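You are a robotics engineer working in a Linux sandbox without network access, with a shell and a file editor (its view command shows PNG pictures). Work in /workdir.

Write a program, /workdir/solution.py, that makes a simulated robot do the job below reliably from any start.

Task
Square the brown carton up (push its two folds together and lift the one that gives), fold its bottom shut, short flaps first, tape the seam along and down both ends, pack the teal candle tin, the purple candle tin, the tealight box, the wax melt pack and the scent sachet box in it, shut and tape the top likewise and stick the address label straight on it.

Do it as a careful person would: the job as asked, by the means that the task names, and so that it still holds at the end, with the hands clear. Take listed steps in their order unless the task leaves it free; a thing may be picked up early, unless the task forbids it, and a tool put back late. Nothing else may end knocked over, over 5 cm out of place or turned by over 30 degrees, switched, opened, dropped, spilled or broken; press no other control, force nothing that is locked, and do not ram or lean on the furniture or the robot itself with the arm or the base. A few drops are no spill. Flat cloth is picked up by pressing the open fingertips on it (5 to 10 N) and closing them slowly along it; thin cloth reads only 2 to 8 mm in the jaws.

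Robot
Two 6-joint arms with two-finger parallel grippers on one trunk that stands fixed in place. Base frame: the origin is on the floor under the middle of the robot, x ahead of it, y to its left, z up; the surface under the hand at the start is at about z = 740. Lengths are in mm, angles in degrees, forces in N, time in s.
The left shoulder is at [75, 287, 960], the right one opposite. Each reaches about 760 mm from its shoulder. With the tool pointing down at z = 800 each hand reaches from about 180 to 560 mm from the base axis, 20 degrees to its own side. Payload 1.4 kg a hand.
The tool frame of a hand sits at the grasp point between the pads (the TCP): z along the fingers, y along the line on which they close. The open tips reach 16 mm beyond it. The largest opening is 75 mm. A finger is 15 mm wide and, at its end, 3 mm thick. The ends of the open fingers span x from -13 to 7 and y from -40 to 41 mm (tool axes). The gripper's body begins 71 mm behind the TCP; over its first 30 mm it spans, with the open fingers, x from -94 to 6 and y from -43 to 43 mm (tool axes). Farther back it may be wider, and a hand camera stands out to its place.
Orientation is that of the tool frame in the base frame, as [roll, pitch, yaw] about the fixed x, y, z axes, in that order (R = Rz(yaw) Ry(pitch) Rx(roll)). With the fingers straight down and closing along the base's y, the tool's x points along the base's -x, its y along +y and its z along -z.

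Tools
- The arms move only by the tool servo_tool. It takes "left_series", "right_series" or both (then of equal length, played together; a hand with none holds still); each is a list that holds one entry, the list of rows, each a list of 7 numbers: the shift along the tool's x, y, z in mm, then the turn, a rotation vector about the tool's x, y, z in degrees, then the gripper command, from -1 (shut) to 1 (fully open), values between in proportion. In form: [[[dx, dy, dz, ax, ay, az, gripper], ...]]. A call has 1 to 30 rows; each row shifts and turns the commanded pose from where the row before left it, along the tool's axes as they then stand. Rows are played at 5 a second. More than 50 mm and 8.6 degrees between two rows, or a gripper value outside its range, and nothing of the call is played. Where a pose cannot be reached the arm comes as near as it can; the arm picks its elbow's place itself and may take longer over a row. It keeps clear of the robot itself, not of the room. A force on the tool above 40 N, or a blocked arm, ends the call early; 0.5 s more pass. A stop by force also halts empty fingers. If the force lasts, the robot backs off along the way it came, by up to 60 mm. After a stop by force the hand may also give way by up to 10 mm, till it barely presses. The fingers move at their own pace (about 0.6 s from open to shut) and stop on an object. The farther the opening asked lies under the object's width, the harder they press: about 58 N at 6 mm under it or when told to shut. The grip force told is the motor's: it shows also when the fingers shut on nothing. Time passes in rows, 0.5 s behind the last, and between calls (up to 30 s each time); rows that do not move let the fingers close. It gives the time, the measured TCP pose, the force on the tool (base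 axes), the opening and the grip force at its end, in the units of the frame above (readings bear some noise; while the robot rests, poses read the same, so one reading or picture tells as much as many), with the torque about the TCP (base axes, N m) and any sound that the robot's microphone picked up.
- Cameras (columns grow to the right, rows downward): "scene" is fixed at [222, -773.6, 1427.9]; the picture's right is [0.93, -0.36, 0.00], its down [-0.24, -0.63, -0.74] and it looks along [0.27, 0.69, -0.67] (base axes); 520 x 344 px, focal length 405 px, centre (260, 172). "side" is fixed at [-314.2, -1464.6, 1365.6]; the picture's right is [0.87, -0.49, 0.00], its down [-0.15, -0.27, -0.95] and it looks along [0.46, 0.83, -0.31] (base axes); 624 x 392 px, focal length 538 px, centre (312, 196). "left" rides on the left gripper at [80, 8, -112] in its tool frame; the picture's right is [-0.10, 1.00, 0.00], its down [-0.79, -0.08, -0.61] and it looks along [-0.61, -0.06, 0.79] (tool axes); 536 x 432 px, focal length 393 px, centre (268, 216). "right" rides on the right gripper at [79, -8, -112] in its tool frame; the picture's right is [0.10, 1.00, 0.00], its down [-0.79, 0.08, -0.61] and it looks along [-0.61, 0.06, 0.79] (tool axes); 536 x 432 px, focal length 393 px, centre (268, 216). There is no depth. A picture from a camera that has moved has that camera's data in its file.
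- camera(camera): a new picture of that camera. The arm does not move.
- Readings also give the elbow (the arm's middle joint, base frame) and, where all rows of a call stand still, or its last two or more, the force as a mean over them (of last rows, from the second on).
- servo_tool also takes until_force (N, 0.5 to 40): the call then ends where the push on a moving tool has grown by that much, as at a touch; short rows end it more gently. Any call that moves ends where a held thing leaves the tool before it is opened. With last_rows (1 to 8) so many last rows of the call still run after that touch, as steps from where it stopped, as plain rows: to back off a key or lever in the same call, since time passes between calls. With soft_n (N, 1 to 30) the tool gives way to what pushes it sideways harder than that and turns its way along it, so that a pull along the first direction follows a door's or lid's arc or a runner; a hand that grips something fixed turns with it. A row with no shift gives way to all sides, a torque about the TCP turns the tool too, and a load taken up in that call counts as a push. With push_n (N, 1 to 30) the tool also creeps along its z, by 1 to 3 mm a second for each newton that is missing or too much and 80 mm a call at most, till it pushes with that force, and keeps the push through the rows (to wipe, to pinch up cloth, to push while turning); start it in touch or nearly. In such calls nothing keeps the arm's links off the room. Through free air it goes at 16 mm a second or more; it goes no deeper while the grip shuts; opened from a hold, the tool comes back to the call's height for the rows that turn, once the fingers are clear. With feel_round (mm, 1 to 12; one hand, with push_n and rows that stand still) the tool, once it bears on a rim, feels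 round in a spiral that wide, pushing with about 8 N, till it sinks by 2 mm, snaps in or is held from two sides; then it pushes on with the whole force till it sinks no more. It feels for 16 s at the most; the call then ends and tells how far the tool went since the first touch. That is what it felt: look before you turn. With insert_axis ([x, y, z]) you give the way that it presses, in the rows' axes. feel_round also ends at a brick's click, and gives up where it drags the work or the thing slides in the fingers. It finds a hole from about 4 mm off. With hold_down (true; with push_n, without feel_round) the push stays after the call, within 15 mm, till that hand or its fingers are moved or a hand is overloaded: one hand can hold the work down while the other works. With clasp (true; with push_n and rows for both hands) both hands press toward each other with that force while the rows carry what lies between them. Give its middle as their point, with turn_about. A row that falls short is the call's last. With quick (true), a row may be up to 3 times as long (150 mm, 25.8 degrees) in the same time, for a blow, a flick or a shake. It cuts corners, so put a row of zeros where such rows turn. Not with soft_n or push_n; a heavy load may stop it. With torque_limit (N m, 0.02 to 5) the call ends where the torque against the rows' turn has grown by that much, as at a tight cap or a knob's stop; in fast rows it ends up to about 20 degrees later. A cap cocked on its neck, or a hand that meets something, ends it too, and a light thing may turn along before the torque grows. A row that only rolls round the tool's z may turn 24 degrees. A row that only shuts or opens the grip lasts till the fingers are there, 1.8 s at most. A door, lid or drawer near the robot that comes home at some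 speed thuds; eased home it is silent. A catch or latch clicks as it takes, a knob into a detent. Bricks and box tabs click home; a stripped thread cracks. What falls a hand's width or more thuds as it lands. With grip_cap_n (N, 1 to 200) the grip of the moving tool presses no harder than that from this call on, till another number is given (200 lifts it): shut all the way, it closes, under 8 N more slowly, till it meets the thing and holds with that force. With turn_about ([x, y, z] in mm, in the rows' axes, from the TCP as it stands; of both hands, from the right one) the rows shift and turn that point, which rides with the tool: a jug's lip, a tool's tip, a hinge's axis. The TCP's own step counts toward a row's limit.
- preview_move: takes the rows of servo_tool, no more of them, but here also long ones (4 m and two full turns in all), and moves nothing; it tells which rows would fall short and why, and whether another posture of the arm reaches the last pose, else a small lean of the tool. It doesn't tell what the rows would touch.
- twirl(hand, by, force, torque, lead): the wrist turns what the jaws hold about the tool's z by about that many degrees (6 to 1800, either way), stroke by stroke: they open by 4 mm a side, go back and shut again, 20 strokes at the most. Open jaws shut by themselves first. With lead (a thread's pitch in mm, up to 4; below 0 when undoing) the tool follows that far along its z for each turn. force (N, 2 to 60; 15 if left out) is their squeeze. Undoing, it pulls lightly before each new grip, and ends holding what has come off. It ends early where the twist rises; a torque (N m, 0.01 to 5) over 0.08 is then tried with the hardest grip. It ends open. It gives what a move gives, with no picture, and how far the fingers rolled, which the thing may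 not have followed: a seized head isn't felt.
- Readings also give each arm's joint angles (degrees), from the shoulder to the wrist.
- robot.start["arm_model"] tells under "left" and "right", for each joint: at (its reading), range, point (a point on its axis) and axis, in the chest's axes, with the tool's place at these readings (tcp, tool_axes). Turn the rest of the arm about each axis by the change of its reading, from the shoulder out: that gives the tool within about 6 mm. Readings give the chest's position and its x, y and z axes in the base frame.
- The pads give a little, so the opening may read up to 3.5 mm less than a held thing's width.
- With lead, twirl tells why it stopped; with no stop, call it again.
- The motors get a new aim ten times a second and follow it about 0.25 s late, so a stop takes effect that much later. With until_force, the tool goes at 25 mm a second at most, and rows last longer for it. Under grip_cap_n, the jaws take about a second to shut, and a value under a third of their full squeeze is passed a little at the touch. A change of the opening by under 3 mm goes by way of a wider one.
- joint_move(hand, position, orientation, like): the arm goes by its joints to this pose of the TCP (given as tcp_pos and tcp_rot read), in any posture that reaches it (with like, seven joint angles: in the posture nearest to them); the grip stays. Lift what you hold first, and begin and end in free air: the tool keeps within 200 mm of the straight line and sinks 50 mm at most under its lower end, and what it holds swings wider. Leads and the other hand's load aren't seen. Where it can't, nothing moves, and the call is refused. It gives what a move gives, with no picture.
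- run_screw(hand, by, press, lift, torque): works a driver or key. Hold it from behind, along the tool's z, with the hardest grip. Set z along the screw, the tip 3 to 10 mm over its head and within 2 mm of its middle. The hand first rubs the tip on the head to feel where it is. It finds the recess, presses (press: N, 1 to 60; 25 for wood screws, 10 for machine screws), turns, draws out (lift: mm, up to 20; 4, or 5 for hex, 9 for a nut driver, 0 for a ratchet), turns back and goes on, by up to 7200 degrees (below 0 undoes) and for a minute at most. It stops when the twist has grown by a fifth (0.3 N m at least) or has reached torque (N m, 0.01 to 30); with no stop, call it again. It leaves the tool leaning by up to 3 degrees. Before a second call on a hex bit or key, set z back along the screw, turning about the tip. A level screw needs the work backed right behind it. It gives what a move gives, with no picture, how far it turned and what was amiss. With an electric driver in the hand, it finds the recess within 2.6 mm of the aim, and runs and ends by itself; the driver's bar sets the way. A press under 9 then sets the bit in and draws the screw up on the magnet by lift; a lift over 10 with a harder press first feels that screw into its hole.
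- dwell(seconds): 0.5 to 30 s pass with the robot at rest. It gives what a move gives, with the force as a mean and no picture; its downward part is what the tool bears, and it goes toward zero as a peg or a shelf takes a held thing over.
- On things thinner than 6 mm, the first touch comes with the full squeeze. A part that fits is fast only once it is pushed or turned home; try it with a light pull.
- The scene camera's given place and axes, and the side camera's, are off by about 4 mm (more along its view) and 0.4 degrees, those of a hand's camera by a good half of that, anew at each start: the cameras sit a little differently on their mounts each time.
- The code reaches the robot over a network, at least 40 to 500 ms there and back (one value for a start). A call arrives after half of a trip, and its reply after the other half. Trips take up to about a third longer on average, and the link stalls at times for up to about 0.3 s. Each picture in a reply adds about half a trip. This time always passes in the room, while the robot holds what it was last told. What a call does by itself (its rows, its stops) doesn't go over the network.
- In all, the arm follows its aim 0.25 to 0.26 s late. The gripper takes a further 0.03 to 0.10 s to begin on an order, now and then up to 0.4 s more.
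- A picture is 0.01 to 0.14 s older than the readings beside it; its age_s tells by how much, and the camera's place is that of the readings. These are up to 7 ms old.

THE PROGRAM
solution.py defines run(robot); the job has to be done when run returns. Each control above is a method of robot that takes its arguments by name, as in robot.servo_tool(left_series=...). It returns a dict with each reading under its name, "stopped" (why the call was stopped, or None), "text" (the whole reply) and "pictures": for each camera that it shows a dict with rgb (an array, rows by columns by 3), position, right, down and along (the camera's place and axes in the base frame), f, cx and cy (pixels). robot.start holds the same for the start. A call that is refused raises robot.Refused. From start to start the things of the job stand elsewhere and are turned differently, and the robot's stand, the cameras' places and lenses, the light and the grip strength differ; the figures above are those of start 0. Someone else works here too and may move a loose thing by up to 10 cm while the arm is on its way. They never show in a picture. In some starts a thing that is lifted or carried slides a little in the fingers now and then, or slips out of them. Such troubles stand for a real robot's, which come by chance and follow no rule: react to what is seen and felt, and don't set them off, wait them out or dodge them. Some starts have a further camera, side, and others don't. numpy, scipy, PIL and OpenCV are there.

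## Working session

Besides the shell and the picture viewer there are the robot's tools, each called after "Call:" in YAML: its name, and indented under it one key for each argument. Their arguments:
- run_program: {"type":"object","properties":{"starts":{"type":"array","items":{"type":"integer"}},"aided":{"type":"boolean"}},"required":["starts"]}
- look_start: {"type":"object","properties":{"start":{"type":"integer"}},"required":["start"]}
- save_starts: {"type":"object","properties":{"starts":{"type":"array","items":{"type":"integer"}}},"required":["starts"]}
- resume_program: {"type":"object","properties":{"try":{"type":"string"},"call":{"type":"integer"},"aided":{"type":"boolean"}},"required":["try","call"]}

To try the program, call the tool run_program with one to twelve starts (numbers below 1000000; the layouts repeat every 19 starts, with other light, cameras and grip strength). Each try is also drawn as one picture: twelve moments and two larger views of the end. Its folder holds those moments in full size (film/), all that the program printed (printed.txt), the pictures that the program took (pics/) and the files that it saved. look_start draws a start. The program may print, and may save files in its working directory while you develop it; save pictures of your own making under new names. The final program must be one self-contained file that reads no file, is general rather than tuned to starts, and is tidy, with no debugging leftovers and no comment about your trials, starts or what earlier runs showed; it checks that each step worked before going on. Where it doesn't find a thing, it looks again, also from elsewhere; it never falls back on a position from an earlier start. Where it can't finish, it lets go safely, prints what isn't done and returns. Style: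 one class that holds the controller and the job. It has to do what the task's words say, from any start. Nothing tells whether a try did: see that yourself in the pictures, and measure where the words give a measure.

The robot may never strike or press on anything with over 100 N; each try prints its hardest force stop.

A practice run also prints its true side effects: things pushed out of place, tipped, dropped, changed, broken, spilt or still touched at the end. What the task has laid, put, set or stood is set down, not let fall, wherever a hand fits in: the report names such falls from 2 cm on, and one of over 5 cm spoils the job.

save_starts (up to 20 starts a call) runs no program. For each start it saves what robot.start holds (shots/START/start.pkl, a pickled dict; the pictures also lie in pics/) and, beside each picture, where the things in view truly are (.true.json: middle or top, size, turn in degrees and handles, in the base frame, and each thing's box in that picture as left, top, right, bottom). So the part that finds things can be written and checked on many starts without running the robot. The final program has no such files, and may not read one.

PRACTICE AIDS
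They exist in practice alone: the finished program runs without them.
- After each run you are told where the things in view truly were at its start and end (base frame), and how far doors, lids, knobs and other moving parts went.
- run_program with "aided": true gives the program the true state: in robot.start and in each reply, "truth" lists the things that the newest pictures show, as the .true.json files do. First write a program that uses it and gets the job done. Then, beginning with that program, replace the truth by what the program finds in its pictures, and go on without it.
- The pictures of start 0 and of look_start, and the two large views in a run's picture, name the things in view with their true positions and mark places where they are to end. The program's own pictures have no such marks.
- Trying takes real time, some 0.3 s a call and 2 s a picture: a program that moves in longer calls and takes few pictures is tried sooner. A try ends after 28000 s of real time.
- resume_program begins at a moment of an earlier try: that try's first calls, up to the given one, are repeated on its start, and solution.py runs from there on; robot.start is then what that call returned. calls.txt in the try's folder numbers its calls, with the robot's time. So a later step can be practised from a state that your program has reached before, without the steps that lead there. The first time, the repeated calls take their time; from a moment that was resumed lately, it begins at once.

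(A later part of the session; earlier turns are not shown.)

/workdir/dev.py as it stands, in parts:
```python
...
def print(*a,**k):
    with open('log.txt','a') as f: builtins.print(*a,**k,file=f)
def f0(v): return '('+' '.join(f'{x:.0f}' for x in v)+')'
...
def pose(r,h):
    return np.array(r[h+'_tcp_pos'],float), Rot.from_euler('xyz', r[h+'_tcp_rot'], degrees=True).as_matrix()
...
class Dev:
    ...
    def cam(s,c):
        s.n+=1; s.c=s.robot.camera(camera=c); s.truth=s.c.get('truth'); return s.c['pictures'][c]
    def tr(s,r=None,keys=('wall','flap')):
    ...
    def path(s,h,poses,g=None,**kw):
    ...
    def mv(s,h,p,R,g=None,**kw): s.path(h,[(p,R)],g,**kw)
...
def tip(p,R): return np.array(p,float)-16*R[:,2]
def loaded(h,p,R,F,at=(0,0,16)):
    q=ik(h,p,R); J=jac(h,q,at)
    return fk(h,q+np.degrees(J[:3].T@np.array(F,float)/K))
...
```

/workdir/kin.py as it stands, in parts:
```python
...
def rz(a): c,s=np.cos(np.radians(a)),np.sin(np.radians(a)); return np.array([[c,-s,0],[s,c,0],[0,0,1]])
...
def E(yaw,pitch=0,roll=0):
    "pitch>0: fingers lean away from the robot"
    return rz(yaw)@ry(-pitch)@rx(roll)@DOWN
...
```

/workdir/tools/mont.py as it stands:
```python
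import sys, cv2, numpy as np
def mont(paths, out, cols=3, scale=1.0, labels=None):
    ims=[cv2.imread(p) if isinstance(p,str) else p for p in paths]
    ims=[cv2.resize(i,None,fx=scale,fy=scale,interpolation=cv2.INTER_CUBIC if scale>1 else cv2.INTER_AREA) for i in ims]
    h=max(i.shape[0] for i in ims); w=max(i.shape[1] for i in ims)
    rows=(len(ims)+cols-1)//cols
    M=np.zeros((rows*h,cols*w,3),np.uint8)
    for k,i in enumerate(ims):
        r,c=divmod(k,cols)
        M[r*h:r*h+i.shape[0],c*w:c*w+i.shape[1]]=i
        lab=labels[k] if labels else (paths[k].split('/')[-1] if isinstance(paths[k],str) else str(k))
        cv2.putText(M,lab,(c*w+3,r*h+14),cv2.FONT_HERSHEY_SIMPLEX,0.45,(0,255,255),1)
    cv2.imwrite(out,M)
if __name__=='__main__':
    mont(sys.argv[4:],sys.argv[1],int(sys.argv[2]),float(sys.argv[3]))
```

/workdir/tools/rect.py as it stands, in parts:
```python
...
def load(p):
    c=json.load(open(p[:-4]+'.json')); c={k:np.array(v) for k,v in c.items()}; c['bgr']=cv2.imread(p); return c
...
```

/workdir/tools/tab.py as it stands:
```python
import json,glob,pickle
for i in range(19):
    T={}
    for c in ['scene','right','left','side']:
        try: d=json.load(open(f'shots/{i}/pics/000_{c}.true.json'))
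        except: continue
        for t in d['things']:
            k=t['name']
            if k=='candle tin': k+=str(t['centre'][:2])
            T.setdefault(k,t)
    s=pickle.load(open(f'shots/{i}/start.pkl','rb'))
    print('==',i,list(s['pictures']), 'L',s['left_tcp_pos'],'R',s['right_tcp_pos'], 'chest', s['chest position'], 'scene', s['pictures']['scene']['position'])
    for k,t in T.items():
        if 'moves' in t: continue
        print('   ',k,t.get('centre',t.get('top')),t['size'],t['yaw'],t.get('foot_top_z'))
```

View /workdir/start0/pics/000_scene.png

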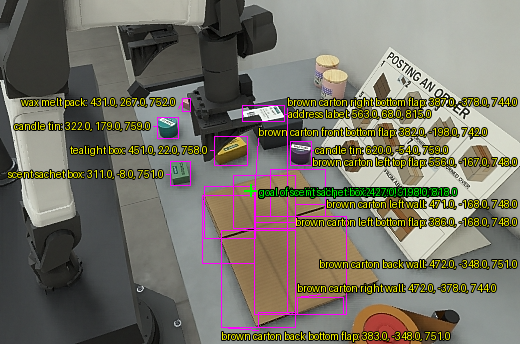

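View /workdir/start0/pics/000_side.png

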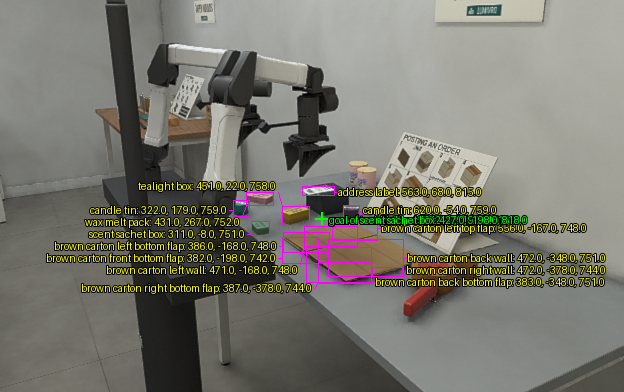

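```bash
cd /workdir; python tools/tab.py; ls view runs; cat tools/pics.py tools/last.sh tools/rect.py; python -c "
import json;T=json.load(open('shots/0/pics/000_scene.true.json')) if __import__('os').path.exists('shots/0/pics/000_scene.true.json') else None
print(T)" | head -c 6000; ls shots/0 shots/0/pics
```

```text
== 0 ['scene', 'right', 'left', 'side'] L [259.3, 85.2, 1013.9] R [336.6, -206.0, 987.2] chest [-0.1, -0.0, 959.8] scene [ 222.  -773.6 1427.9]
    brown carton [471.0, -198.0, 742.0] [210.0, 101.0, 4.0] -90.0 [740.0, 743.0]
    candle tin[322.0, 179.0] [322.0, 179.0, 759.0] [54.0, 54.0, 38.0] 124.0 [740.0, 778.0]
    brown carton inside [427.0, -198.0, 818.0] [198.0, 138.0] -90.0 None
    candle tin[620.0, -54.0] [620.0, -54.0, 759.0] [54.0, 54.0, 38.0] -35.0 [740.0, 778.0]
    tealight box [451.0, 22.0, 758.0] [82.0, 42.0, 36.0] 11.0 [740.0, 776.0]
    wax melt pack [431.0, 267.0, 752.0] [90.0, 46.0, 24.0] -58.0 [740.0, 764.0]
    scent sachet box [311.0, -8.0, 751.0] [60.0, 40.0, 22.0] -95.0 [740.0, 762.0]
    address label [563.0, 68.0, 815.0] [60.0, 100.0, 0.0] -92.0 [814.0, 816.0]
== 1 ['scene', 'right', 'left', 'side'] L [269.9, 452.4, 981.2] R [299.9, -144.7, 982.6] chest [-0.0, 0.2, 960.1] scene [   4.8 -747.1 1588.6]
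    brown carton [377.0, -168.0, 742.0] [210.0, 101.0, 4.0] -69.0 [740.0, 743.0]
    candle tin[433.0, 64.0] [433.0, 64.0, 759.0] [54.0, 54.0, 38.0] -116.0 [740.0, 778.0]
    brown carton inside [336.0, -184.0, 818.0] [198.0, 138.0] -69.0 None
    candle tin[584.0, 137.0] [584.0, 137.0, 759.0] [54.0, 54.0, 38.0] -112.0 [740.0, 778.0]
    tealight box [344.0, 69.0, 758.0] [82.0, 42.0, 36.0] -67.0 [740.0, 776.0]
    wax melt pack [256.0, 222.0, 752.0] [90.0, 46.0, 24.0] -105.0 [740.0, 764.0]
    scent sachet box [466.0, 188.0, 751.0] [60.0, 40.0, 22.0] -145.0 [740.0, 762.0]
    address label [553.0, -14.0, 815.0] [60.0, 100.0, 0.0] -120.0 [814.0, 816.0]
== 2 ['scene', 'right', 'left', 'side'] L [294.8, 405.6, 952.8] R [341.5, -310.6, 995.4] chest [0.1, -0.1, 960.1] scene [  83.6 -830.8 1491.3]
    candle tin[361.0, 0.0] [361.0, 0.0, 759.0] [54.0, 54.0, 38.0] -98.0 [740.0, 778.0]
    brown carton inside [278.0, -225.0, 818.0] [198.0, 138.0] -90.0 None
    candle tin[392.0, 83.0] [392.0, 83.0, 759.0] [54.0, 54.0, 38.0] 67.0 [740.0, 778.0]
    tealight box [497.0, -110.0, 758.0] [82.0, 42.0, 36.0] -101.0 [740.0, 776.0]
    wax melt pack [379.0, 208.0, 752.0] [90.0, 46.0, 24.0] -154.0 [740.0, 764.0]
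    scent sachet box [230.0, 93.0, 751.0] [60.0, 40.0, 22.0] 160.0 [740.0, 762.0]
    address label [466.0, 10.0, 815.0] [60.0, 100.0, 0.0] -90.0 [814.0, 816.0]
== 3 ['scene', 'right', 'left', 'side'] L [256.6, 92.5, 1001.2] R [292.9, -160.5, 983.0] chest [0.0, -0.0, 960.1] scene [  212.6 -1146.4  1671.4]
    brown carton [335.0, -197.0, 742.0] [210.0, 101.0, 4.0] -103.0 [740.0, 743.0]
    candle tin[203.0, 81.0] [203.0, 81.0, 759.0] [54.0, 54.0, 38.0] -15.0 [740.0, 778.0]
    brown carton inside [292.0, -186.0, 818.0] [198.0, 138.0] -103.0 None
    candle tin[323.0, 153.0] [323.0, 153.0, 759.0] [54.0, 54.0, 38.0] 108.0 [740.0, 778.0]
    tealight box [321.0, 30.0, 758.0] [82.0, 42.0, 36.0] 119.0 [740.0, 776.0]
    wax melt pack [260.0, 268.0, 752.0] [90.0, 46.0, 24.0] -99.0 [740.0, 764.0]
    scent sachet box [470.0, 159.0, 751.0] [60.0, 40.0, 22.0] -96.0 [740.0, 762.0]
    address label [408.0, 43.0, 815.0] [60.0, 100.0, 0.0] -88.0 [814.0, 816.0]
    label feeder [441.0, 44.0, 777.0] [120.0, 118.0, 75.0] -88.0 [740.0, 815.0]
== 4 ['scene', 'right', 'left', 'side'] L [262.6, 462.9, 979.3] R [313.1, -119.1, 955.5] chest [0.0, -0.0, 960.1] scene [ 133.3 -751.8 1443.6]
    brown carton [402.0, -135.0, 742.0] [210.0, 101.0, 4.0] -83.0 [740.0, 743.0]
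    candle tin[600.0, 313.0] [600.0, 313.0, 759.0] [54.0, 54.0, 38.0] -75.0 [740.0, 778.0]
    brown carton inside [358.0, -140.0, 818.0] [198.0, 138.0] -83.0 None
    candle tin[682.0, -23.0] [682.0, -23.0, 759.0] [54.0, 54.0, 38.0] -91.0 [740.0, 778.0]
    tealight box [471.0, 39.0, 758.0] [82.0, 42.0, 36.0] -153.0 [740.0, 776.0]
    wax melt pack [498.0, 151.0, 752.0] [90.0, 46.0, 24.0] 86.0 [740.0, 764.0]
    scent sachet box [598.0, 215.0, 751.0] [60.0, 40.0, 22.0] 3.0 [740.0, 762.0]
    address label [616.0, 110.0, 815.0] [60.0, 100.0, 0.0] -90.0 [814.0, 816.0]
== 5 ['scene', 'right', 'left', 'side'] L [290.6, 414.6, 954.4] R [331.3, -215.4, 955.7] chest [0.0, 0.1, 960.0] scene [  79.7  447.4 1656.4]
    brown carton [457.0, -281.0, 742.0] [210.0, 101.0, 4.0] -65.0 [740.0, 743.0]
    candle tin[479.0, -50.0] [479.0, -50.0, 759.0] [54.0, 54.0, 38.0] -138.0 [740.0, 778.0]
    brown carton inside [417.0, -299.0, 818.0] [198.0, 138.0] -65.0 None
    candle tin[374.0, 222.0] [374.0, 222.0, 759.0] [54.0, 54.0, 38.0] 138.0 [740.0, 778.0]
    tealight box [380.0, -17.0, 758.0] [82.0, 42.0, 36.0] 123.0 [740.0, 776.0]
    wax melt pack [415.0, 96.0, 752.0] [90.0, 46.0, 24.0] -93.0 [740.0, 764.0]
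    scent sachet box [516.0, 105.0, 751.0] [60.0, 40.0, 22.0] 50.0 [740.0, 762.0]
    address label [603.0, 8.0, 815.0] [60.0, 100.0, 0.0] -93.0 [814.0, 816.0]
== 6 ['scene', 'right', 'left', 'side'] L [377.9, 252.3, 955.6] R [318.8, -98.5, 981.6] chest [0.1, -0.3, 959.9] scene [ 127.9 -751.7 1466.3]
    brown carton [358.0, -112.0, 742.0] [210.0, 101.0, 4.0] -81.0 [740.0, 743.0]
    candle tin[275.0, 85.0] [275.0, 85.0, 759.0] [54.0, 54.0, 38.0] -64.0 [740.0, 778.0]
    brown carton inside [314.0, -119.0, 818.0] [198.0, 138.0] -81.0 None
    candle tin[393.0, 316.0] [393.0, 316.0, 759.0] [54.0, 54.0, 38.0] 105.0 [740.0, 778.0]
    tealight box [418.0, 120.0, 758.0] [82.0, 42.0, 36.0] -86.0 [740.0, 776.0]
    wax melt pack [321.0, 178.0, 752.0] [90.0, 46.0, 24.0] 166.0 [740.0, 764.0]
    scent sachet box [493.0, 245.0, 751.0] [60.0, 40.0, 22.0] 130.0 [740.0, 762.0]
    address label [575.0, 28.0, 815.0] [60.0, 100.0, 0.0] -72.0 [814.0, 816.0]
== 7 ['scene', 'right', 'left', 'side'] L [285.6, 420.6, 980.5] R [338.8, -253.7, 955.6] chest [-0.1, 0.1, 960.1] scene [  50.3  341.4 1715.4]
    brown carton [504.0, -257.0, 742.0] [210.0, 101.0, 4.0] -72.0 [740.0, 743.0]
    candle tin[579.0, 43.0] [579.0, 43.0, 759.0] [54.0, 54.0, 38.0] 100.0 [740.0, 778.0]
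    brown carton inside [461.0, -271.0, 818.0] [198.0, 138.0] -72.0 None
    candle tin[469.0, 71.0] [469.0, 71.0, 759.0] [54.0, 54.0, 38.0] -118.0 [740.0, 778.0]
    tealight box [492.0, -45.0, 758.0] [82.0, 42.0, 36.0] -58.0 [740.0, 776.0]
    wax melt pack [751.0, 139.0, 752.0] [90.0, 46.0, 24.0] -56.0 [740.0, 764.0]
    scent sachet box [617.0, 195.0, 751.0] [60.0, 40.0, 22.0] -44.0 [740.0, 762.0]
    address label [691.0, -37.0, 815.0] [60.0, 100.0, 0.0] -66.0 [814.0, 816.0]
== 8 ['scene', 'right', 'left', 'side'] L [316.4, 536.2, 955.7] R [314.3, -113.2, 956.0] chest [-0.1, 0.0, 959.9] scene [ 281.  -817.6 1462.9]
    brown carton [474.0, -159.0, 742.0] [210.0, 101.0, 4.0] -96.0 [740.0, 743.0]
    candle tin[335.0, 19.0] [335.0, 19.0, 759.0] [54.0, 54.0, 38.0] 11.0 [740.0, 778.0]
    brown carton inside [429.0, -154.0, 818.0] [198.0, 138.0] -96.0 None
    candle tin[444.0, 324.0] [444.0, 324.0, 759.0] [54.0, 54.0, 38.0] 39.0 [740.0, 778.0]
    tealight box [452.0, 130.0, 758.0] [82.0, 42.0, 36.0] -43.0 [740.0, 776.0]
    wax melt pack [630.0, 242.0, 752.0] [90.0, 46.0, 24.0] -130.0 [740.0, 764.0]
    scent sachet box [510.0, 219.0, 751.0] [60.0, 40.0, 22.0] -8.0 [740.0, 762.0]
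    address label [600.0, 90.0, 815.0] [60.0, 100.0, 0.0] -116.0 [814.0, 816.0]
== 9 ['scene', 'right', 'left', 'side'] L [357.2, 168.1, 956.0] R [255.3, -95.7, 1013.4] chest [-0.1, 0.0, 960.0] scene [  32.  -676.5 1960.1]
    brown carton [330.0, -148.0, 742.0] [210.0, 101.0, 4.0] -85.0 [740.0, 743.0]
    candle tin[482.0, 55.0] [482.0, 55.0, 759.0] [54.0, 54.0, 38.0] 5.0 [740.0, 778.0]
    brown carton inside [286.0, -152.0, 818.0] [198.0, 138.0] -85.0 None
    candle tin[619.0, -39.0] [619.0, -39.0, 759.0] [54.0, 54.0, 38.0] 9.0 [740.0, 778.0]
    tealight box [387.0, 107.0, 758.0] [82.0, 42.0, 36.0] 85.0 [740.0, 776.0]
    wax melt pack [412.0, 224.0, 752.0] [90.0, 46.0, 24.0] 83.0 [740.0, 764.0]
    scent sachet box [397.0, 337.0, 751.0] [60.0, 40.0, 22.0] -169.0 [740.0, 762.0]
    address label [586.0, 162.0, 815.0] [60.0, 100.0, 0.0] -98.0 [814.0, 816.0]
    label feeder [619.0, 157.0, 777.0] [120.0, 118.0, 75.0] -98.0 [740.0, 815.0]
== 10 ['scene', 'right', 'left', 'side'] L [323.2, 223.7, 956.0] R [267.8, -52.7, 955.9] chest [0.1, -0.0, 959.9] scene [  -47.1 -1194.6  1926.1]
    brown carton [483.0, -95.0, 742.0] [210.0, 101.0, 4.0] -92.0 [740.0, 743.0]
    candle tin[380.0, 279.0] [380.0, 279.0, 759.0] [54.0, 54.0, 38.0] 80.0 [740.0, 778.0]
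    brown carton inside [439.0, -93.0, 818.0] [198.0, 138.0] -92.0 None
    candle tin[554.0, 394.0] [554.0, 394.0, 759.0] [54.0, 54.0, 38.0] 2.0 [740.0, 778.0]
    tealight box [473.0, 101.0, 758.0] [82.0, 42.0, 36.0] 103.0 [740.0, 776.0]
    wax melt pack [558.0, 201.0, 752.0] [90.0, 46.0, 24.0] 87.0 [740.0, 764.0]
    scent sachet box [385.0, 169.0, 751.0] [60.0, 40.0, 22.0] -153.0 [740.0, 762.0]
    address label [655.0, 173.0, 815.0] [60.0, 100.0, 0.0] -121.0 [814.0, 816.0]
== 11 ['scene', 'right', 'left', 'side'] L [245.7, 478.8, 1024.3] R [318.2, -101.4, 956.2] chest [0.0, -0.0, 960.0] scene [-229.7 -644.9 1928.5]
    brown carton [469.0, -156.0, 742.0] [210.0, 101.0, 4.0] -123.0 [740.0, 743.0]
    candle tin[301.0, 254.0] [301.0, 254.0, 759.0] [54.0, 54.0, 38.0] 69.0 [740.0, 778.0]
    brown carton inside [431.0, -132.0, 818.0] [198.0, 138.0] -123.0 None
    candle tin[277.0, 49.0] [277.0, 49.0, 759.0] [54.0, 54.0, 38.0] 20.0 [740.0, 778.0]
    tealight box [432.0, 309.0, 758.0] [82.0, 42.0, 36.0] -101.0 [740.0, 776.0]
    wax melt pack [538.0, 231.0, 752.0] [90.0, 46.0, 24.0] -24.0 [740.0, 764.0]
    scent sachet box [255.0, 154.0, 751.0] [60.0, 40.0, 22.0] 80.0 [740.0, 762.0]
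    address label [516.0, 110.0, 815.0] [60.0, 100.0, 0.0] -90.0 [814.0, 816.0]
== 12 ['scene', 'right', 'left', 'side'] L [230.8, 493.1, 1009.0] R [267.0, -62.7, 991.5] chest [-0.1, -0.0, 960.1] scene [ 155.8  617.8 1673. ]
    brown carton [433.0, -73.0, 742.0] [210.0, 101.0, 4.0] -102.0 [740.0, 743.0]
    candle tin[444.0, 102.0] [444.0, 102.0, 759.0] [54.0, 54.0, 38.0] 40.0 [740.0, 778.0]
    brown carton inside [390.0, -63.0, 818.0] [198.0, 138.0] -102.0 None
    candle tin[323.0, 333.0] [323.0, 333.0, 759.0] [54.0, 54.0, 38.0] -118.0 [740.0, 778.0]
    tealight box [436.0, 209.0, 758.0] [82.0, 42.0, 36.0] 96.0 [740.0, 776.0]
    wax melt pack [335.0, 241.0, 752.0] [90.0, 46.0, 24.0] 2.0 [740.0, 764.0]
    scent sachet box [550.0, 281.0, 751.0] [60.0, 40.0, 22.0] -16.0 [740.0, 762.0]
    address label [592.0, 104.0, 815.0] [60.0, 100.0, 0.0] -90.0 [814.0, 816.0]
== 13 ['scene', 'right', 'left', 'side'] L [341.5, 506.1, 955.4] R [287.8, -169.3, 1001.0] chest [0.0, 0.0, 960.0] scene [  63.4 -820.9 1442.6]
    candle tin[467.0, 68.0] [467.0, 68.0, 759.0] [54.0, 54.0, 38.0] 179.0 [740.0, 778.0]
    brown carton inside [397.0, -170.0, 818.0] [198.0, 138.0] -108.0 None
    candle tin[310.0, 189.0] [310.0, 189.0, 759.0] [54.0, 54.0, 38.0] 133.0 [740.0, 778.0]
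    tealight box [327.0, -3.0, 758.0] [82.0, 42.0, 36.0] 46.0 [740.0, 776.0]
    wax melt pack [429.0, 202.0, 752.0] [90.0, 46.0, 24.0] -166.0 [740.0, 764.0]
    scent sachet box [589.0, 201.0, 751.0] [60.0, 40.0, 22.0] 57.0 [740.0, 762.0]
    address label [611.0, 42.0, 815.0] [60.0, 100.0, 0.0] -98.0 [814.0, 816.0]
== 14 ['scene', 'right', 'left', 'side'] L [309.5, 363.8, 952.6] R [283.6, -275.0, 999.2] chest [0.1, 0.0, 960.0] scene [ -10.9  355.3 1767.7]
    brown carton [405.0, -320.0, 742.0] [210.0, 101.0, 4.0] -59.0 [740.0, 743.0]
    candle tin[467.0, -19.0] [467.0, -19.0, 759.0] [54.0, 54.0, 38.0] 65.0 [740.0, 778.0]
    brown carton inside [367.0, -343.0, 818.0] [198.0, 138.0] -59.0 None
    candle tin[298.0, -95.0] [298.0, -95.0, 759.0] [54.0, 54.0, 38.0] 75.0 [740.0, 778.0]
    tealight box [369.0, 125.0, 758.0] [82.0, 42.0, 36.0] 148.0 [740.0, 776.0]
    wax melt pack [336.0, 30.0, 752.0] [90.0, 46.0, 24.0] 4.0 [740.0, 764.0]
    scent sachet box [562.0, -214.0, 751.0] [60.0, 40.0, 22.0] -70.0 [740.0, 762.0]
    address label [566.0, -66.0, 815.0] [60.0, 100.0, 0.0] -80.0 [814.0, 816.0]
== 15 ['scene', 'right', 'left', 'side'] L [319.2, 93.3, 955.9] R [369.0, -241.0, 955.7] chest [0.1, -0.1, 959.7] scene [-268.6  688.7 2264.8]
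    brown carton [350.0, -175.0, 742.0] [210.0, 101.0, 4.0] -61.0 [740.0, 743.0]
    candle tin[445.0, 243.0] [445.0, 243.0, 759.0] [54.0, 54.0, 38.0] 143.0 [740.0, 778.0]
    brown carton inside [311.0, -197.0, 818.0] [198.0, 138.0] -61.0 None
    candle tin[330.0, 120.0] [330.0, 120.0, 759.0] [54.0, 54.0, 38.0] 65.0 [740.0, 778.0]
    tealight box [304.0, 9.0, 758.0] [82.0, 42.0, 36.0] 46.0 [740.0, 776.0]
    wax melt pack [543.0, 140.0, 752.0] [90.0, 46.0, 24.0] 146.0 [740.0, 764.0]
    scent sachet box [240.0, 149.0, 751.0] [60.0, 40.0, 22.0] 168.0 [740.0, 762.0]
    address label [548.0, -41.0, 815.0] [60.0, 100.0, 0.0] -88.0 [814.0, 816.0]
== 16 ['scene', 'right', 'left', 'side'] L [359.4, 475.9, 953.5] R [329.9, -215.7, 955.6] chest [-0.0, -0.1, 959.9] scene [ 339.4  537.6 1726.8]
    brown carton [491.0, -235.0, 742.0] [210.0, 101.0, 4.0] -99.0 [740.0, 743.0]
    candle tin[580.0, -56.0] [580.0, -56.0, 759.0] [54.0, 54.0, 38.0] -10.0 [740.0, 778.0]
    brown carton inside [447.0, -228.0, 818.0] [198.0, 138.0] -99.0 None
    candle tin[412.0, 159.0] [412.0, 159.0, 759.0] [54.0, 54.0, 38.0] 167.0 [740.0, 778.0]
    tealight box [465.0, 17.0, 758.0] [82.0, 42.0, 36.0] -87.0 [740.0, 776.0]
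    wax melt pack [639.0, 165.0, 752.0] [90.0, 46.0, 24.0] 175.0 [740.0, 764.0]
    scent sachet box [605.0, 58.0, 751.0] [60.0, 40.0, 22.0] 131.0 [740.0, 762.0]
    address label [705.0, -1.0, 815.0] [60.0, 100.0, 0.0] -113.0 [814.0, 816.0]
== 17 ['scene', 'right', 'left', 'side'] L [290.8, 409.8, 982.7] R [360.0, -216.8, 955.7] chest [-0.1, -0.0, 960.2] scene [  243.8 -1111.   1777.6]
    brown carton [523.0, -275.0, 742.0] [210.0, 101.0, 4.0] -90.0 [740.0, 743.0]
    candle tin[574.0, -93.0] [574.0, -93.0, 759.0] [54.0, 54.0, 38.0] 18.0 [740.0, 778.0]
    brown carton inside [478.0, -275.0, 818.0] [198.0, 138.0] -90.0 None
    candle tin[519.0, 170.0] [519.0, 170.0, 759.0] [54.0, 54.0, 38.0] 50.0 [740.0, 778.0]
    tealight box [378.0, 59.0, 758.0] [82.0, 42.0, 36.0] 87.0 [740.0, 776.0]
    wax melt pack [459.0, -36.0, 752.0] [90.0, 46.0, 24.0] -107.0 [740.0, 764.0]
    scent sachet box [629.0, 112.0, 751.0] [60.0, 40.0, 22.0] 145.0 [740.0, 762.0]
    address label [666.0, -40.0, 815.0] [60.0, 100.0, 0.0] -90.0 [814.0, 816.0]
== 18 ['scene', 'right', 'left', 'side'] L [305.6, 133.5, 1007.1] R [309.5, -126.9, 956.2] chest [-0.1, -0.1, 959.9] scene [ 216.7 -728.9 1515.2]
    brown carton [392.0, -186.0, 742.0] [210.0, 101.0, 4.0] -78.0 [740.0, 743.0]
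    candle tin[363.0, 43.0] [363.0, 43.0, 759.0] [54.0, 54.0, 38.0] -120.0 [740.0, 778.0]
    brown carton inside [348.0, -195.0, 818.0] [198.0, 138.0] -78.0 None
    candle tin[592.0, -39.0] [592.0, -39.0, 759.0] [54.0, 54.0, 38.0] -5.0 [740.0, 778.0]
    tealight box [266.0, 140.0, 758.0] [82.0, 42.0, 36.0] 94.0 [740.0, 776.0]
    wax melt pack [308.0, 250.0, 752.0] [90.0, 46.0, 24.0] 126.0 [740.0, 764.0]
    scent sachet box [411.0, 284.0, 751.0] [60.0, 40.0, 22.0] 141.0 [740.0, 762.0]
    address label [475.0, 99.0, 815.0] [60.0, 100.0, 0.0] -108.0 [814.0, 816.0]
    label feeder [506.0, 89.0, 777.0] [120.0, 118.0, 75.0] -108.0 [740.0, 815.0]
runs:
002_start0
003_start0
004_start0
005_start0
006_start0
007_start0
008_start9
009_start9
010_start28
010_start47
010_start66
010_start9
011_start9

view:
a.png
b.png
c.png
import sys,glob,cv2,os; sys.path.insert(0,'/workdir/tools')
from mont import mont
# usage: pics.py [run] cols scale patterns...
a=sys.argv[1:]
run=a.pop(0) if a[0].startswith('runs') else sorted(glob.glob('/workdir/runs/*'))[-1]
cols=int(a[0]); sc=float(a[1]); P=[]
for pat in a[2:] or ['']:
    P+=[p for p in sorted(glob.glob(f'{run}/pics/*{pat}*.png')) if not os.path.basename(p).startswith('000')]
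ims=[cv2.imread(p) for p in P]
ims=[i[::-1,::-1].copy() if ('left' in p or 'right' in p) else i for i,p in zip(ims,P)]
mont(ims,'/workdir/view/a.png',cols,sc,[os.path.basename(p)[:-4] for p in P])
#!/bin/bash
ls -d /workdir/runs/* | sort | tail -${1:-1}
import json,cv2,numpy as np
def load(p):
    c=json.load(open(p[:-4]+'.json')); c={k:np.array(v) for k,v in c.items()}; c['bgr']=cv2.imread(p); return c
def proj(c,P):
    d=np.asarray(P,float)-c['position']; z=d@c['along']
    return np.stack([c['cx']+c['f']*(d@c['right'])/z,c['cy']+c['f']*(d@c['down'])/z],-1)
def back(c,u,v,z):
    d=c['along']+c['right']*(u-c['cx'])/c['f']+c['down']*(v-c['cy'])/c['f']
    return c['position']+d*(z-c['position'][2])/d[2]
def rect(c,o,yaw,z,xr,yr,s=3,grid=20):
    ex=np.array([np.cos(np.radians(yaw)),np.sin(np.radians(yaw)),0]); ey=np.array([-ex[1],ex[0],0])
    X,Y=np.meshgrid(np.arange(xr[0],xr[1],1/s),np.arange(yr[1],yr[0],-1/s))
    P=np.array([o[0],o[1],z])+X[...,None]*ex+Y[...,None]*ey
    uv=(proj(c,P)-0.5).astype(np.float32)
    im=cv2.remap(c['bgr'],uv[...,0],uv[...,1],cv2.INTER_CUBIC)
    if grid:
        for x in range(int(np.ceil(xr[0]/grid))*grid,xr[1],grid):
            for y in range(int(np.ceil(yr[0]/grid))*grid,yr[1],grid):
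                cv2.circle(im,(int((x-xr[0])*s),int((yr[1]-y)*s)),1 if x and y else 2,(255,255,0),-1)
            if x%(2*grid)==0: cv2.putText(im,str(x),(int((x-xr[0])*s)-10,im.shape[0]-5),0,0.4,(255,255,0),1)
        for y in range(int(np.ceil(yr[0]/grid))*grid,yr[1],grid): cv2.putText(im,str(y),(2,int((yr[1]-y)*s)+4),0,0.4,(255,255,0),1)
    return im
{'time_s': 0.0, 'things': [{'name': 'brown carton', 'centre': [471.0, -198.0, 742.0], 'size': [210.0, 101.0, 4.0], 'yaw': -90.0, 'tilt': 0, 'foot_top_z': [740.0, 743.0]}, {'name': 'candle tin', 'centre': [322.0, 179.0, 759.0], 'size': [54.0, 54.0, 38.0], 'yaw': 124.0, 'tilt': 0, 'foot_top_z': [740.0, 778.0], 'box': [157, 117, 178, 138]}, {'name': 'brown carton inside', 'top': [427.0, -198.0, 818.0], 'size': [198.0, 138.0], 'yaw': -90.0}, {'name': 'candle tin', 'centre': [620.0, -54.0, 759.0], 'size': [54.0, 54.0, 38.0], 'yaw': -35.0, 'tilt': 0, 'foot_top_z': [740.0, 778.0], 'box': [290, 141, 311, 165]}, {'name': 'tealight box', 'centre': [451.0, 22.0, 758.0], 'size': [82.0, 42.0, 36.0], 'yaw': 11.0, 'tilt': 0, 'foot_top_z': [740.0, 776.0], 'box': [214, 136, 247, 165]}, {'name': 'wax melt pack', 'centre': [431.0, 267.0, 752.0], 'size': [90.0, 46.0, 24.0], 'yaw': -58.0, 'tilt': 0, 'foot_top_z': [740.0, 764.0], 'box': [182, 98, 190, 111]}, {'name': 'scent sachet box', 'centre': [311.0, -8.0, 751.0], 'size': [60.0, 40.0, 22.0], 'yaw': -95.0, 'tilt': 0, 'foot_top_z': [740.0, 762.0], 'box': [170, 161, 190, 185]}, {'name': 'address label', 'centre': [563.0, 68.0, 815.0], 'size': [60.0, 100.0, 0.0], 'yaw': -92.0, 'tilt': 0, 'foot_top_z': [814.0, 816.0], 'box': [242, 105, 284, 121]}, {'name': 'brown carton left bottom flap', 'centre': [386.0, -168.0, 748.0], 'handles': [[356.0, -192.0, 749.0]], 'moves': 'turns', 'axis': [0.01, -1.0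, 0.03], 'pivot': [424.0, -168.0, 748.0], 'now': 0.0, 'shut_open': [90.0, 0.0], 'box': [204, 186, 255, 238]}, {'name': 'brown carton front bottom flap', 'centre': [382.0, -198.0, 742.0], 'handles': [[352.0, -164.0, 742.0]], 'moves': 'turns', 'axis': [-0.01, 1.0, 0.0], 'pivot': [420.0, -198.0, 742.0], 'now': 0.0, 'shut_open': [90.0, 0.0], 'box': [202, 195, 254, 263]}, {'name': 'brown carton left wall', 'centre': [471.0, -168.0, 748.0], 'moves': 'turns', 'axis': [-1.0, -0.01, 0.0], 'pivot': [471.0, -243.0, 749.0], 'now': 2.0, 'shut_open': [90.0, 0.0], 'box': [233, 175, 295, 228]}, {'name': 'brown carton back bottom flap', 'centre': [383.0, -348.0, 751.0], 'handles': [[354.0, -382.0, 751.0]], 'moves': 'turns', 'axis': [0.01, -1.0, 0.0], 'pivot': [421.0, -348.0, 751.0], 'now': 0.0, 'shut_open': [90.0, 0.0], 'box': [221, 230, 295, 327]}, {'name': 'brown carton right bottom flap', 'centre': [387.0, -378.0, 744.0], 'handles': [[357.0, -354.0, 744.0]], 'moves': 'turns', 'axis': [-0.01, 1.0, -0.03], 'pivot': [425.0, -378.0, 744.0], 'now': -0.0, 'shut_open': [90.0, 0.0], 'box': [258, 312, 295, 327]}, {'name': 'brown carton back wall', 'centre': [472.0, -348.0, 751.0], 'moves': 'turns', 'axis': [-1.0, -0.01, 0.0], 'pivot': [473.0, -453.0, 749.0], 'now': 178.0, 'shut_open': [90.0, 0.0], 'box': [254, 216, 346, 314]}, {'name': 'brown carton left top flap', 'centre': [556.0, -167.0, 748.0], 'handles': [[586.0, -167.0, 748.0]], 'moves': 'turns', 'axis': [-0.01, 1.0, -0.03], 'pivot': [518.0, -167.0, 748.0], 'now': 0.0, 'shut_open': [90.0, 0.0], 'box': [270, 169, 325, 216]}, {'name': 'brown carton right wall', 'centre': [472.0, -378.0, 744.0], 'moves': 'turns', 'axis': [-1.0, -0.01, 0.0], 'pivot': [472.0, -303.0, 743.0], 'now': 2.0, 'shut_open': [90.0, 0.0], 'box': [297, 297, 343, 314]}]}
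shots/0:
pics
start.pkl

shots/0/pics:
000_left.json
000_left.png
000_left.true.json
000_right.json
000_right.png
000_right.true.json
000_scene.json
000_scene.png
000_scene.true.json
000_side.json
000_side.png
000_side.true.json
```

```bash
cd /workdir; cat runs/011_start9/calls.txt | cut -c1-150; cat runs/011_start9/log.txt; cat > solution.py <<'E'
import sys; sys.path.insert(0,'/workdir')
from dev import *
def run(robot):
    d=Dev(robot); st=d.st; d.st=lambda *a:None
    yaw=5; M=rz(yaw); o=np.array([286,-152,0])+M@[44.5,105,0]
    W=lambda *p:o+M@np.array(p,float)
    d.g={'left':-1,'right':-1}; d.tr()
    def C(th): a=np.radians(th); return np.array([0,-210-150*np.cos(a),742+150*np.sin(a)])
    def both(pl,rl,th,rr,dd,F,n=4):
        RL=M@E(0,0,rl); RR=M@E(0,0,rr)
        d.both((tip(W(*pl),RL),RL),loaded('right',tip(W(*C(th))+RR[:,2]*dd,RR),RR,M@np.array(F,float)),n=n)
        print(d.n,th,f0(d.r['right_wrist_force']),f0(pose(d.r,'right')[0]),d.r['stopped']); d.tr()
    both((0,8,745),-45,100,-15,8,(0,3,-1))
    both((0,8,745),-55,105,-30,15,(0,2,-2))
    both((0,8,745),-58,112,-35,15,(0,2,-3))
    d.cam('side')
    both((0,60,760),-58,112,-35,15,(0,1,-4))
    both((0,200,850),-30,115,-35,15,(0,1,-4),n=6)
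    for th in (125,135,145,155): both((0,200,850),-30,th,-35,10,(0,0,-3))
    d.cam('side')
    for th in (140,120,100,80): both((0,200,850),-30,th,-35,10,(0,0,0))
    d.mv('right',W(0,-300,950),M@E(0,0,-20)); d.tr()
    d.cam('side'); d.cam('scene'); d.tr(d.c)
    d.r=robot.dwell(seconds=20); d.tr()
E
```

```text
1 2.8 s servo_tool
2 4.7 s servo_tool
3 5.9 s servo_tool
4 7.2 s servo_tool
5 8.4 s servo_tool
6 9.6 s servo_tool
7 10.9 s servo_tool
8 12.1 s servo_tool
9 13.5 s servo_tool
10 14.7 s servo_tool
11 16.2 s servo_tool
12 17.6 s servo_tool
13 19.1 s servo_tool
14 20.5 s servo_tool
15 21.9 s servo_tool
16 23.4 s servo_tool
17 24.8 s servo_tool
18 26.3 s servo_tool
19 26.4 s camera
20 28.1 s servo_tool
21 29.8 s servo_tool
22 29.9 s camera
23 30.1 s camera
24 50.8 s dwell
3 5 0 L (1 4 5) R (3 -6 1) (5 -1 1) wall 2.0 
4 12 0 L (-2 12 2) R (-2 -10 0) (5 -0 2) wall 2.0 
5 12 6 L (1 9 3) R (0 -10 -1) (5 0 2) wall 2.0 
6 20 6 L (-3 17 1) R (2 -17 1) (5 0 2) wall 2.0 
7 23 6 L (0 19 1) R (3 -21 2) (5 0 2) wall 2.0 
8 26 6 L (2 18 2) R (1 -21 2) (5 0 3) wall 2.0 
9 29 6 L (-1 22 1) R (2 -24 2) (5 1 3) wall 2.0 
10 32 6 L (-6 28 -3) R (0 -26 5) (4 1 4) wall 16.5 
11 4 8 L (-1 3 2) R (2 -4 -1) (5 0 1) wall 11.0 
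      C(328 -135 749)y-84t3 bw=169 ftf=0 lbf=0 ltf=-0 lw=11 rbf=-0 rtf=-0 rw=11
12 4 12 L (-1 2 2) R (1 -5 -1) (6 1 -1) wall 11.0 
      C(328 -135 756)y-83t7 bw=169 ftf=0 lbf=0 ltf=-0 lw=11 rbf=-0 rtf=-0 rw=11
13 4 18 L (0 2 2) R (4 -7 0) (6 1 -3) wall 25.0 
      C(329 -135 755)y-83t7 bw=155 ftf=0 lbf=0 ltf=-0 lw=25 rbf=-0 rtf=-0 rw=25
14 4 24 L (1 3 5) R (0 -4 -0) (5 -0 -0) wall 58.0 
      C(328 -136 743)y-84t1 bw=122 kbf=0 lbf=0 ltf=-0 lw=58 rbf=-0 rtf=-0 rw=58
15 4 28 L (1 3 6) R (2 -3 3) (5 -0 -0) wall 68.7 
      C(328 -136 743)y-84t1 bw=111 kbf=0 lbf=0 ltf=-0 lw=69 rbf=-0 rtf=-0 rw=69
16 4 31 L (2 6 7) R (2 -3 3) (5 -0 0) wall 79.0 
      C(328 -136 744)y-84t1 bw=101 kbf=0 lbf=0 ltf=-0 lw=79 rbf=-0 rtf=-0 rw=79
17 4 35 L (-1 6 8) R (-2 -2 1) (5 -0 1) wall 90.6 
      C(328 -135 744)y-84t1 bw=89 kbf=0 lbf=0 ltf=-0 lw=91 rbf=-0 rtf=-0 rw=91
18 4 38 L (-1 8 8) R (-2 -2 1) (5 -0 1) wall 100.8 
      C(328 -135 744)y-84t1 bw=79 kbf=0 lbf=0 ltf=-0 lw=101 rbf=-0 rtf=-0 rw=101
      C(330 -124 742)y-83t0 bw=140 ftf=0 kbf=0 ktf=-0 lbf=0 ltf=-0 lw=40 rw=40
      C(330 -124 742)y-83t0 bw=140 kbf=0 ktf=-0 ltf=-0 lw=40 rbf=-0 rtf=-0 rw=40
      C(330 -124 742)y-83t0 bw=140 kbf=0 ktf=-0 ltf=-0 lw=40 rbf=-0 rtf=-0 rw=40
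      C(330 -124 742)y-83t0 bw=140 kbf=0 ktf=-0 ltf=-0 lw=40 rbf=-0 rtf=-0 rw=40
```

Call:
resume_program:
  try: "011_start9"
  call: 18
  aided: true

```text
start 9: the program ran to its end; ended at 68 s after 19 calls; force stops 0; side effects: none; picture: runs/012_start9/film.png
truly, at the start (base frame, mm): brown carton middle [330.0, -148.0, 742.0], turned -85.0 degrees; candle tin middle [482.0, 55.0, 759.0], turned 5.0 degrees; brown carton inside top [286.0, -152.0, 818.0], turned -85.0 degrees; candle tin middle [619.0, -39.0, 759.0], turned 9.0 degrees; tealight box middle [387.0, 107.0, 758.0], turned 85.0 degrees; wax melt pack middle [412.0, 224.0, 752.0], turned 83.0 degrees; scent sachet box middle [397.0, 337.0, 751.0], turned -169.0 degrees; address label middle [586.0, 162.0, 815.0], turned -98.0 degrees; brown carton left bottom flap middle [243.0, -126.0, 748.0], turned to 0.0 degrees (shut 90.0, open 0.0); brown carton left wall middle [327.0, -118.0, 748.0], turned to 2.0 degrees (shut 90.0, open 0.0); brown carton front bottom flap middle [242.0, -156.0, 742.0], turned to 0.0 degrees (shut 90.0, open 0.0); brown carton left top flap middle [412.0, -110.0, 748.0], turned to 0.0 degrees (shut 90.0, open 0.0); brown carton front top flap middle [419.0, -139.0, 742.0], turned to 0.0 degrees (shut 90.0, open 0.0); label feeder middle [619.0, 157.0, 777.0], turned -98.0 degrees; brown carton back bottom flap middle [256.0, -306.0, 751.0], turned to 0.0 degrees (shut 90.0, open 0.0); brown carton back wall middle [344.0, -297.0, 751.0], turned to 178.0 degrees (shut 90.0, open 0.0)
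truly, at the end (base frame, mm): brown carton middle [336.0, -130.0, 742.0], turned -85.0 degrees; candle tin middle [482.0, 55.0, 759.0], turned 5.0 degrees; candle tin middle [619.0, -39.0, 759.0], turned 9.0 degrees; tealight box middle [385.0, 168.0, 758.0], turned 84.0 degrees; wax melt pack middle [415.0, 251.0, 752.0], turned 83.0 degrees; scent sachet box middle [397.0, 337.0, 751.0], turned -169.0 degrees; address label middle [586.0, 162.0, 815.0], turned -98.0 degrees; brown carton right wall middle [346.0, -236.0, 819.0], turned to 90.5 degrees (shut 90.0, open 0.0); brown carton right bottom flap middle [261.0, -243.0, 819.0], turned to -0.0 degrees (shut 90.0, open 0.0); brown carton right top flap middle [430.0, -228.0, 819.0], turned to -0.0 degrees (shut 90.0, open 0.0); brown carton left wall middle [327.0, -23.0, 819.0], turned to 90.5 degrees (shut 90.0, open 0.0); brown carton left bottom flap middle [242.0, -30.0, 819.0], turned to 0.0 degrees (shut 90.0, open 0.0); brown carton left top flap middle [412.0, -15.0, 819.0], turned to -0.0 degrees (shut 90.0, open 0.0); brown carton back wall middle [336.0, -128.0, 895.0], turned to 89.5 degrees (shut 90.0, open 0.0); brown carton back bottom flap middle [248.0, -136.0, 895.0], turned to 0.0 degrees (shut 90.0, open 0.0); brown carton back top flap middle [425.0, -121.0, 895.0], turned to -0.0 degrees (shut 90.0, open 0.0)
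truly, parts that move: brown carton left bottom flap turns from 90 (shut) to 0 (open) degrees: 0 at the start, 0 to 0 on the way, 0 at the end; brown carton left wall turns from 90 (shut) to 0 (open) degrees: 2 at the start, 2 to 126.7 on the way, 90.5 at the end; brown carton front bottom flap turns from 90 (shut) to 0 (open) degrees: 0 at the start, 0 to 0.1 on the way, 0.1 at the end; brown carton left top flap turns from 90 (shut) to 0 (open) degrees: 0 at the start, 0 to 0 on the way, -0 at the end; brown carton front top flap turns from 90 (shut) to 0 (open) degrees: 0 at the start, 0 to 0.2 on the way, 0.2 at the end; brown carton back bottom flap turns from 90 (shut) to 0 (open) degrees: 0 at the start, 0 to 0 on the way, 0 at the end; brown carton back wall turns from 90 (shut) to 0 (open) degrees: 178 at the start, 45 to 178 on the way, 89.5 at the end; brown carton right wall turns from 90 (shut) to 0 (open) degrees: 2 at the start, 2 to 135 on the way, 90.5 at the end
```

```bash
cd /workdir; cat runs/012_start9/log.txt; python tools/pics.py 2 1.3
```

```text
      C(328 -135 744)y-83t1 bw=78 kbf=0 lbf=0 ltf=-0 lw=102 rbf=-0 rtf=-0 rw=102
1 100 (0 -2 -0) (337 -214 897) None
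      C(330 -137 744)y-83t1 bw=76 kbf=0 lbf=0 ltf=-0 lw=104 rbf=-0 rtf=-0 rw=104
2 105 (-1 -2 2) (337 -204 886) None
      C(336 -148 748)y-86t3 bw=64 kbf=0 lbf=0 ltf=-0 lw=116 rbf=-0 rtf=-0 rw=116
3 112 (-3 -4 1) (336 -184 879) None
      C(337 -146 743)y-85t1 bw=59 kbf=0 lbf=0 ltf=-0 lw=121 rbf=-0 rtf=-0 rw=121
5 112 (-2 -2 0) (337 -184 878) None
      C(337 -145 742)y-85t0 bw=60 kbf=0 lbf=0 ltf=-0 lw=120 rbf=-0 rtf=-0 rw=120
6 115 (-2 -2 1) (336 -178 875) None
      C(337 -144 742)y-85t0 bw=58 fbf=0 ftf=0 kbf=0 ktf=-0 rbf=-0 rtf=-0 rw=122
7 125 (-2 -2 2) (336 -156 869) None
      C(338 -133 742)y-85t0 bw=53 fbf=0 kbf=0 ktf=-0 lw=127 rbf=-0 rtf=-0 rw=127
8 135 (-2 -3 2) (334 -139 855) None
      C(338 -132 742)y-85t0 bw=45 fbf=0 ftf=0 kbf=0 ktf=-0 rbf=-0 rtf=-0 rw=135
9 145 (2 -1 17) (334 -137 853) None
      C(338 -132 742)y-85t0 bw=45 fbf=0 ftf=0 kbf=0 ktf=-0 rbf=-0 rtf=-0 rw=135
10 155 (4 2 30) (332 -139 851) None
      C(338 -132 742)y-85t0 bw=45 fbf=0 ftf=0 kbf=0 ktf=-0 rbf=-0 rtf=-0 rw=135
12 140 (3 1 6) (333 -141 853) None
      C(338 -132 742)y-85t0 bw=45 fbf=0 ftf=0 kbf=0 ktf=-0 rbf=-0 rtf=-0 rw=135
13 120 (3 2 0) (335 -170 877) None
      C(336 -130 742)y-85t0 bw=60 fbf=0 kbf=0 ktf=-0 lw=120 rbf=-0 rtf=-0 rw=120
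14 100 (3 1 0) (338 -217 893) None
      C(336 -130 742)y-85t0 bw=79 fbf=0 kbf=0 ktf=-0 lw=101 rbf=-0 rtf=-0 rw=101
15 80 (2 1 -1) (342 -269 891) None
      C(336 -130 742)y-85t0 bw=89 kbf=0 ktf=-0 lbf=0 lw=91 rbf=-0 rtf=-0 rw=91
      C(336 -130 742)y-85t0 bw=90 kbf=0 lbf=0 ltf=-0 lw=90 rbf=-0 rtf=-0 rw=90
      C(336 -130 742)y-85t0 bw=90 kbf=0 lbf=0 ltf=-0 lw=90 rbf=-0 rtf=-0 rw=90
      C(336 -130 742)y-85t0 bw=90 kbf=0 lbf=0 ltf=-0 lw=90 rbf=-0 rtf=-0 rw=90
```

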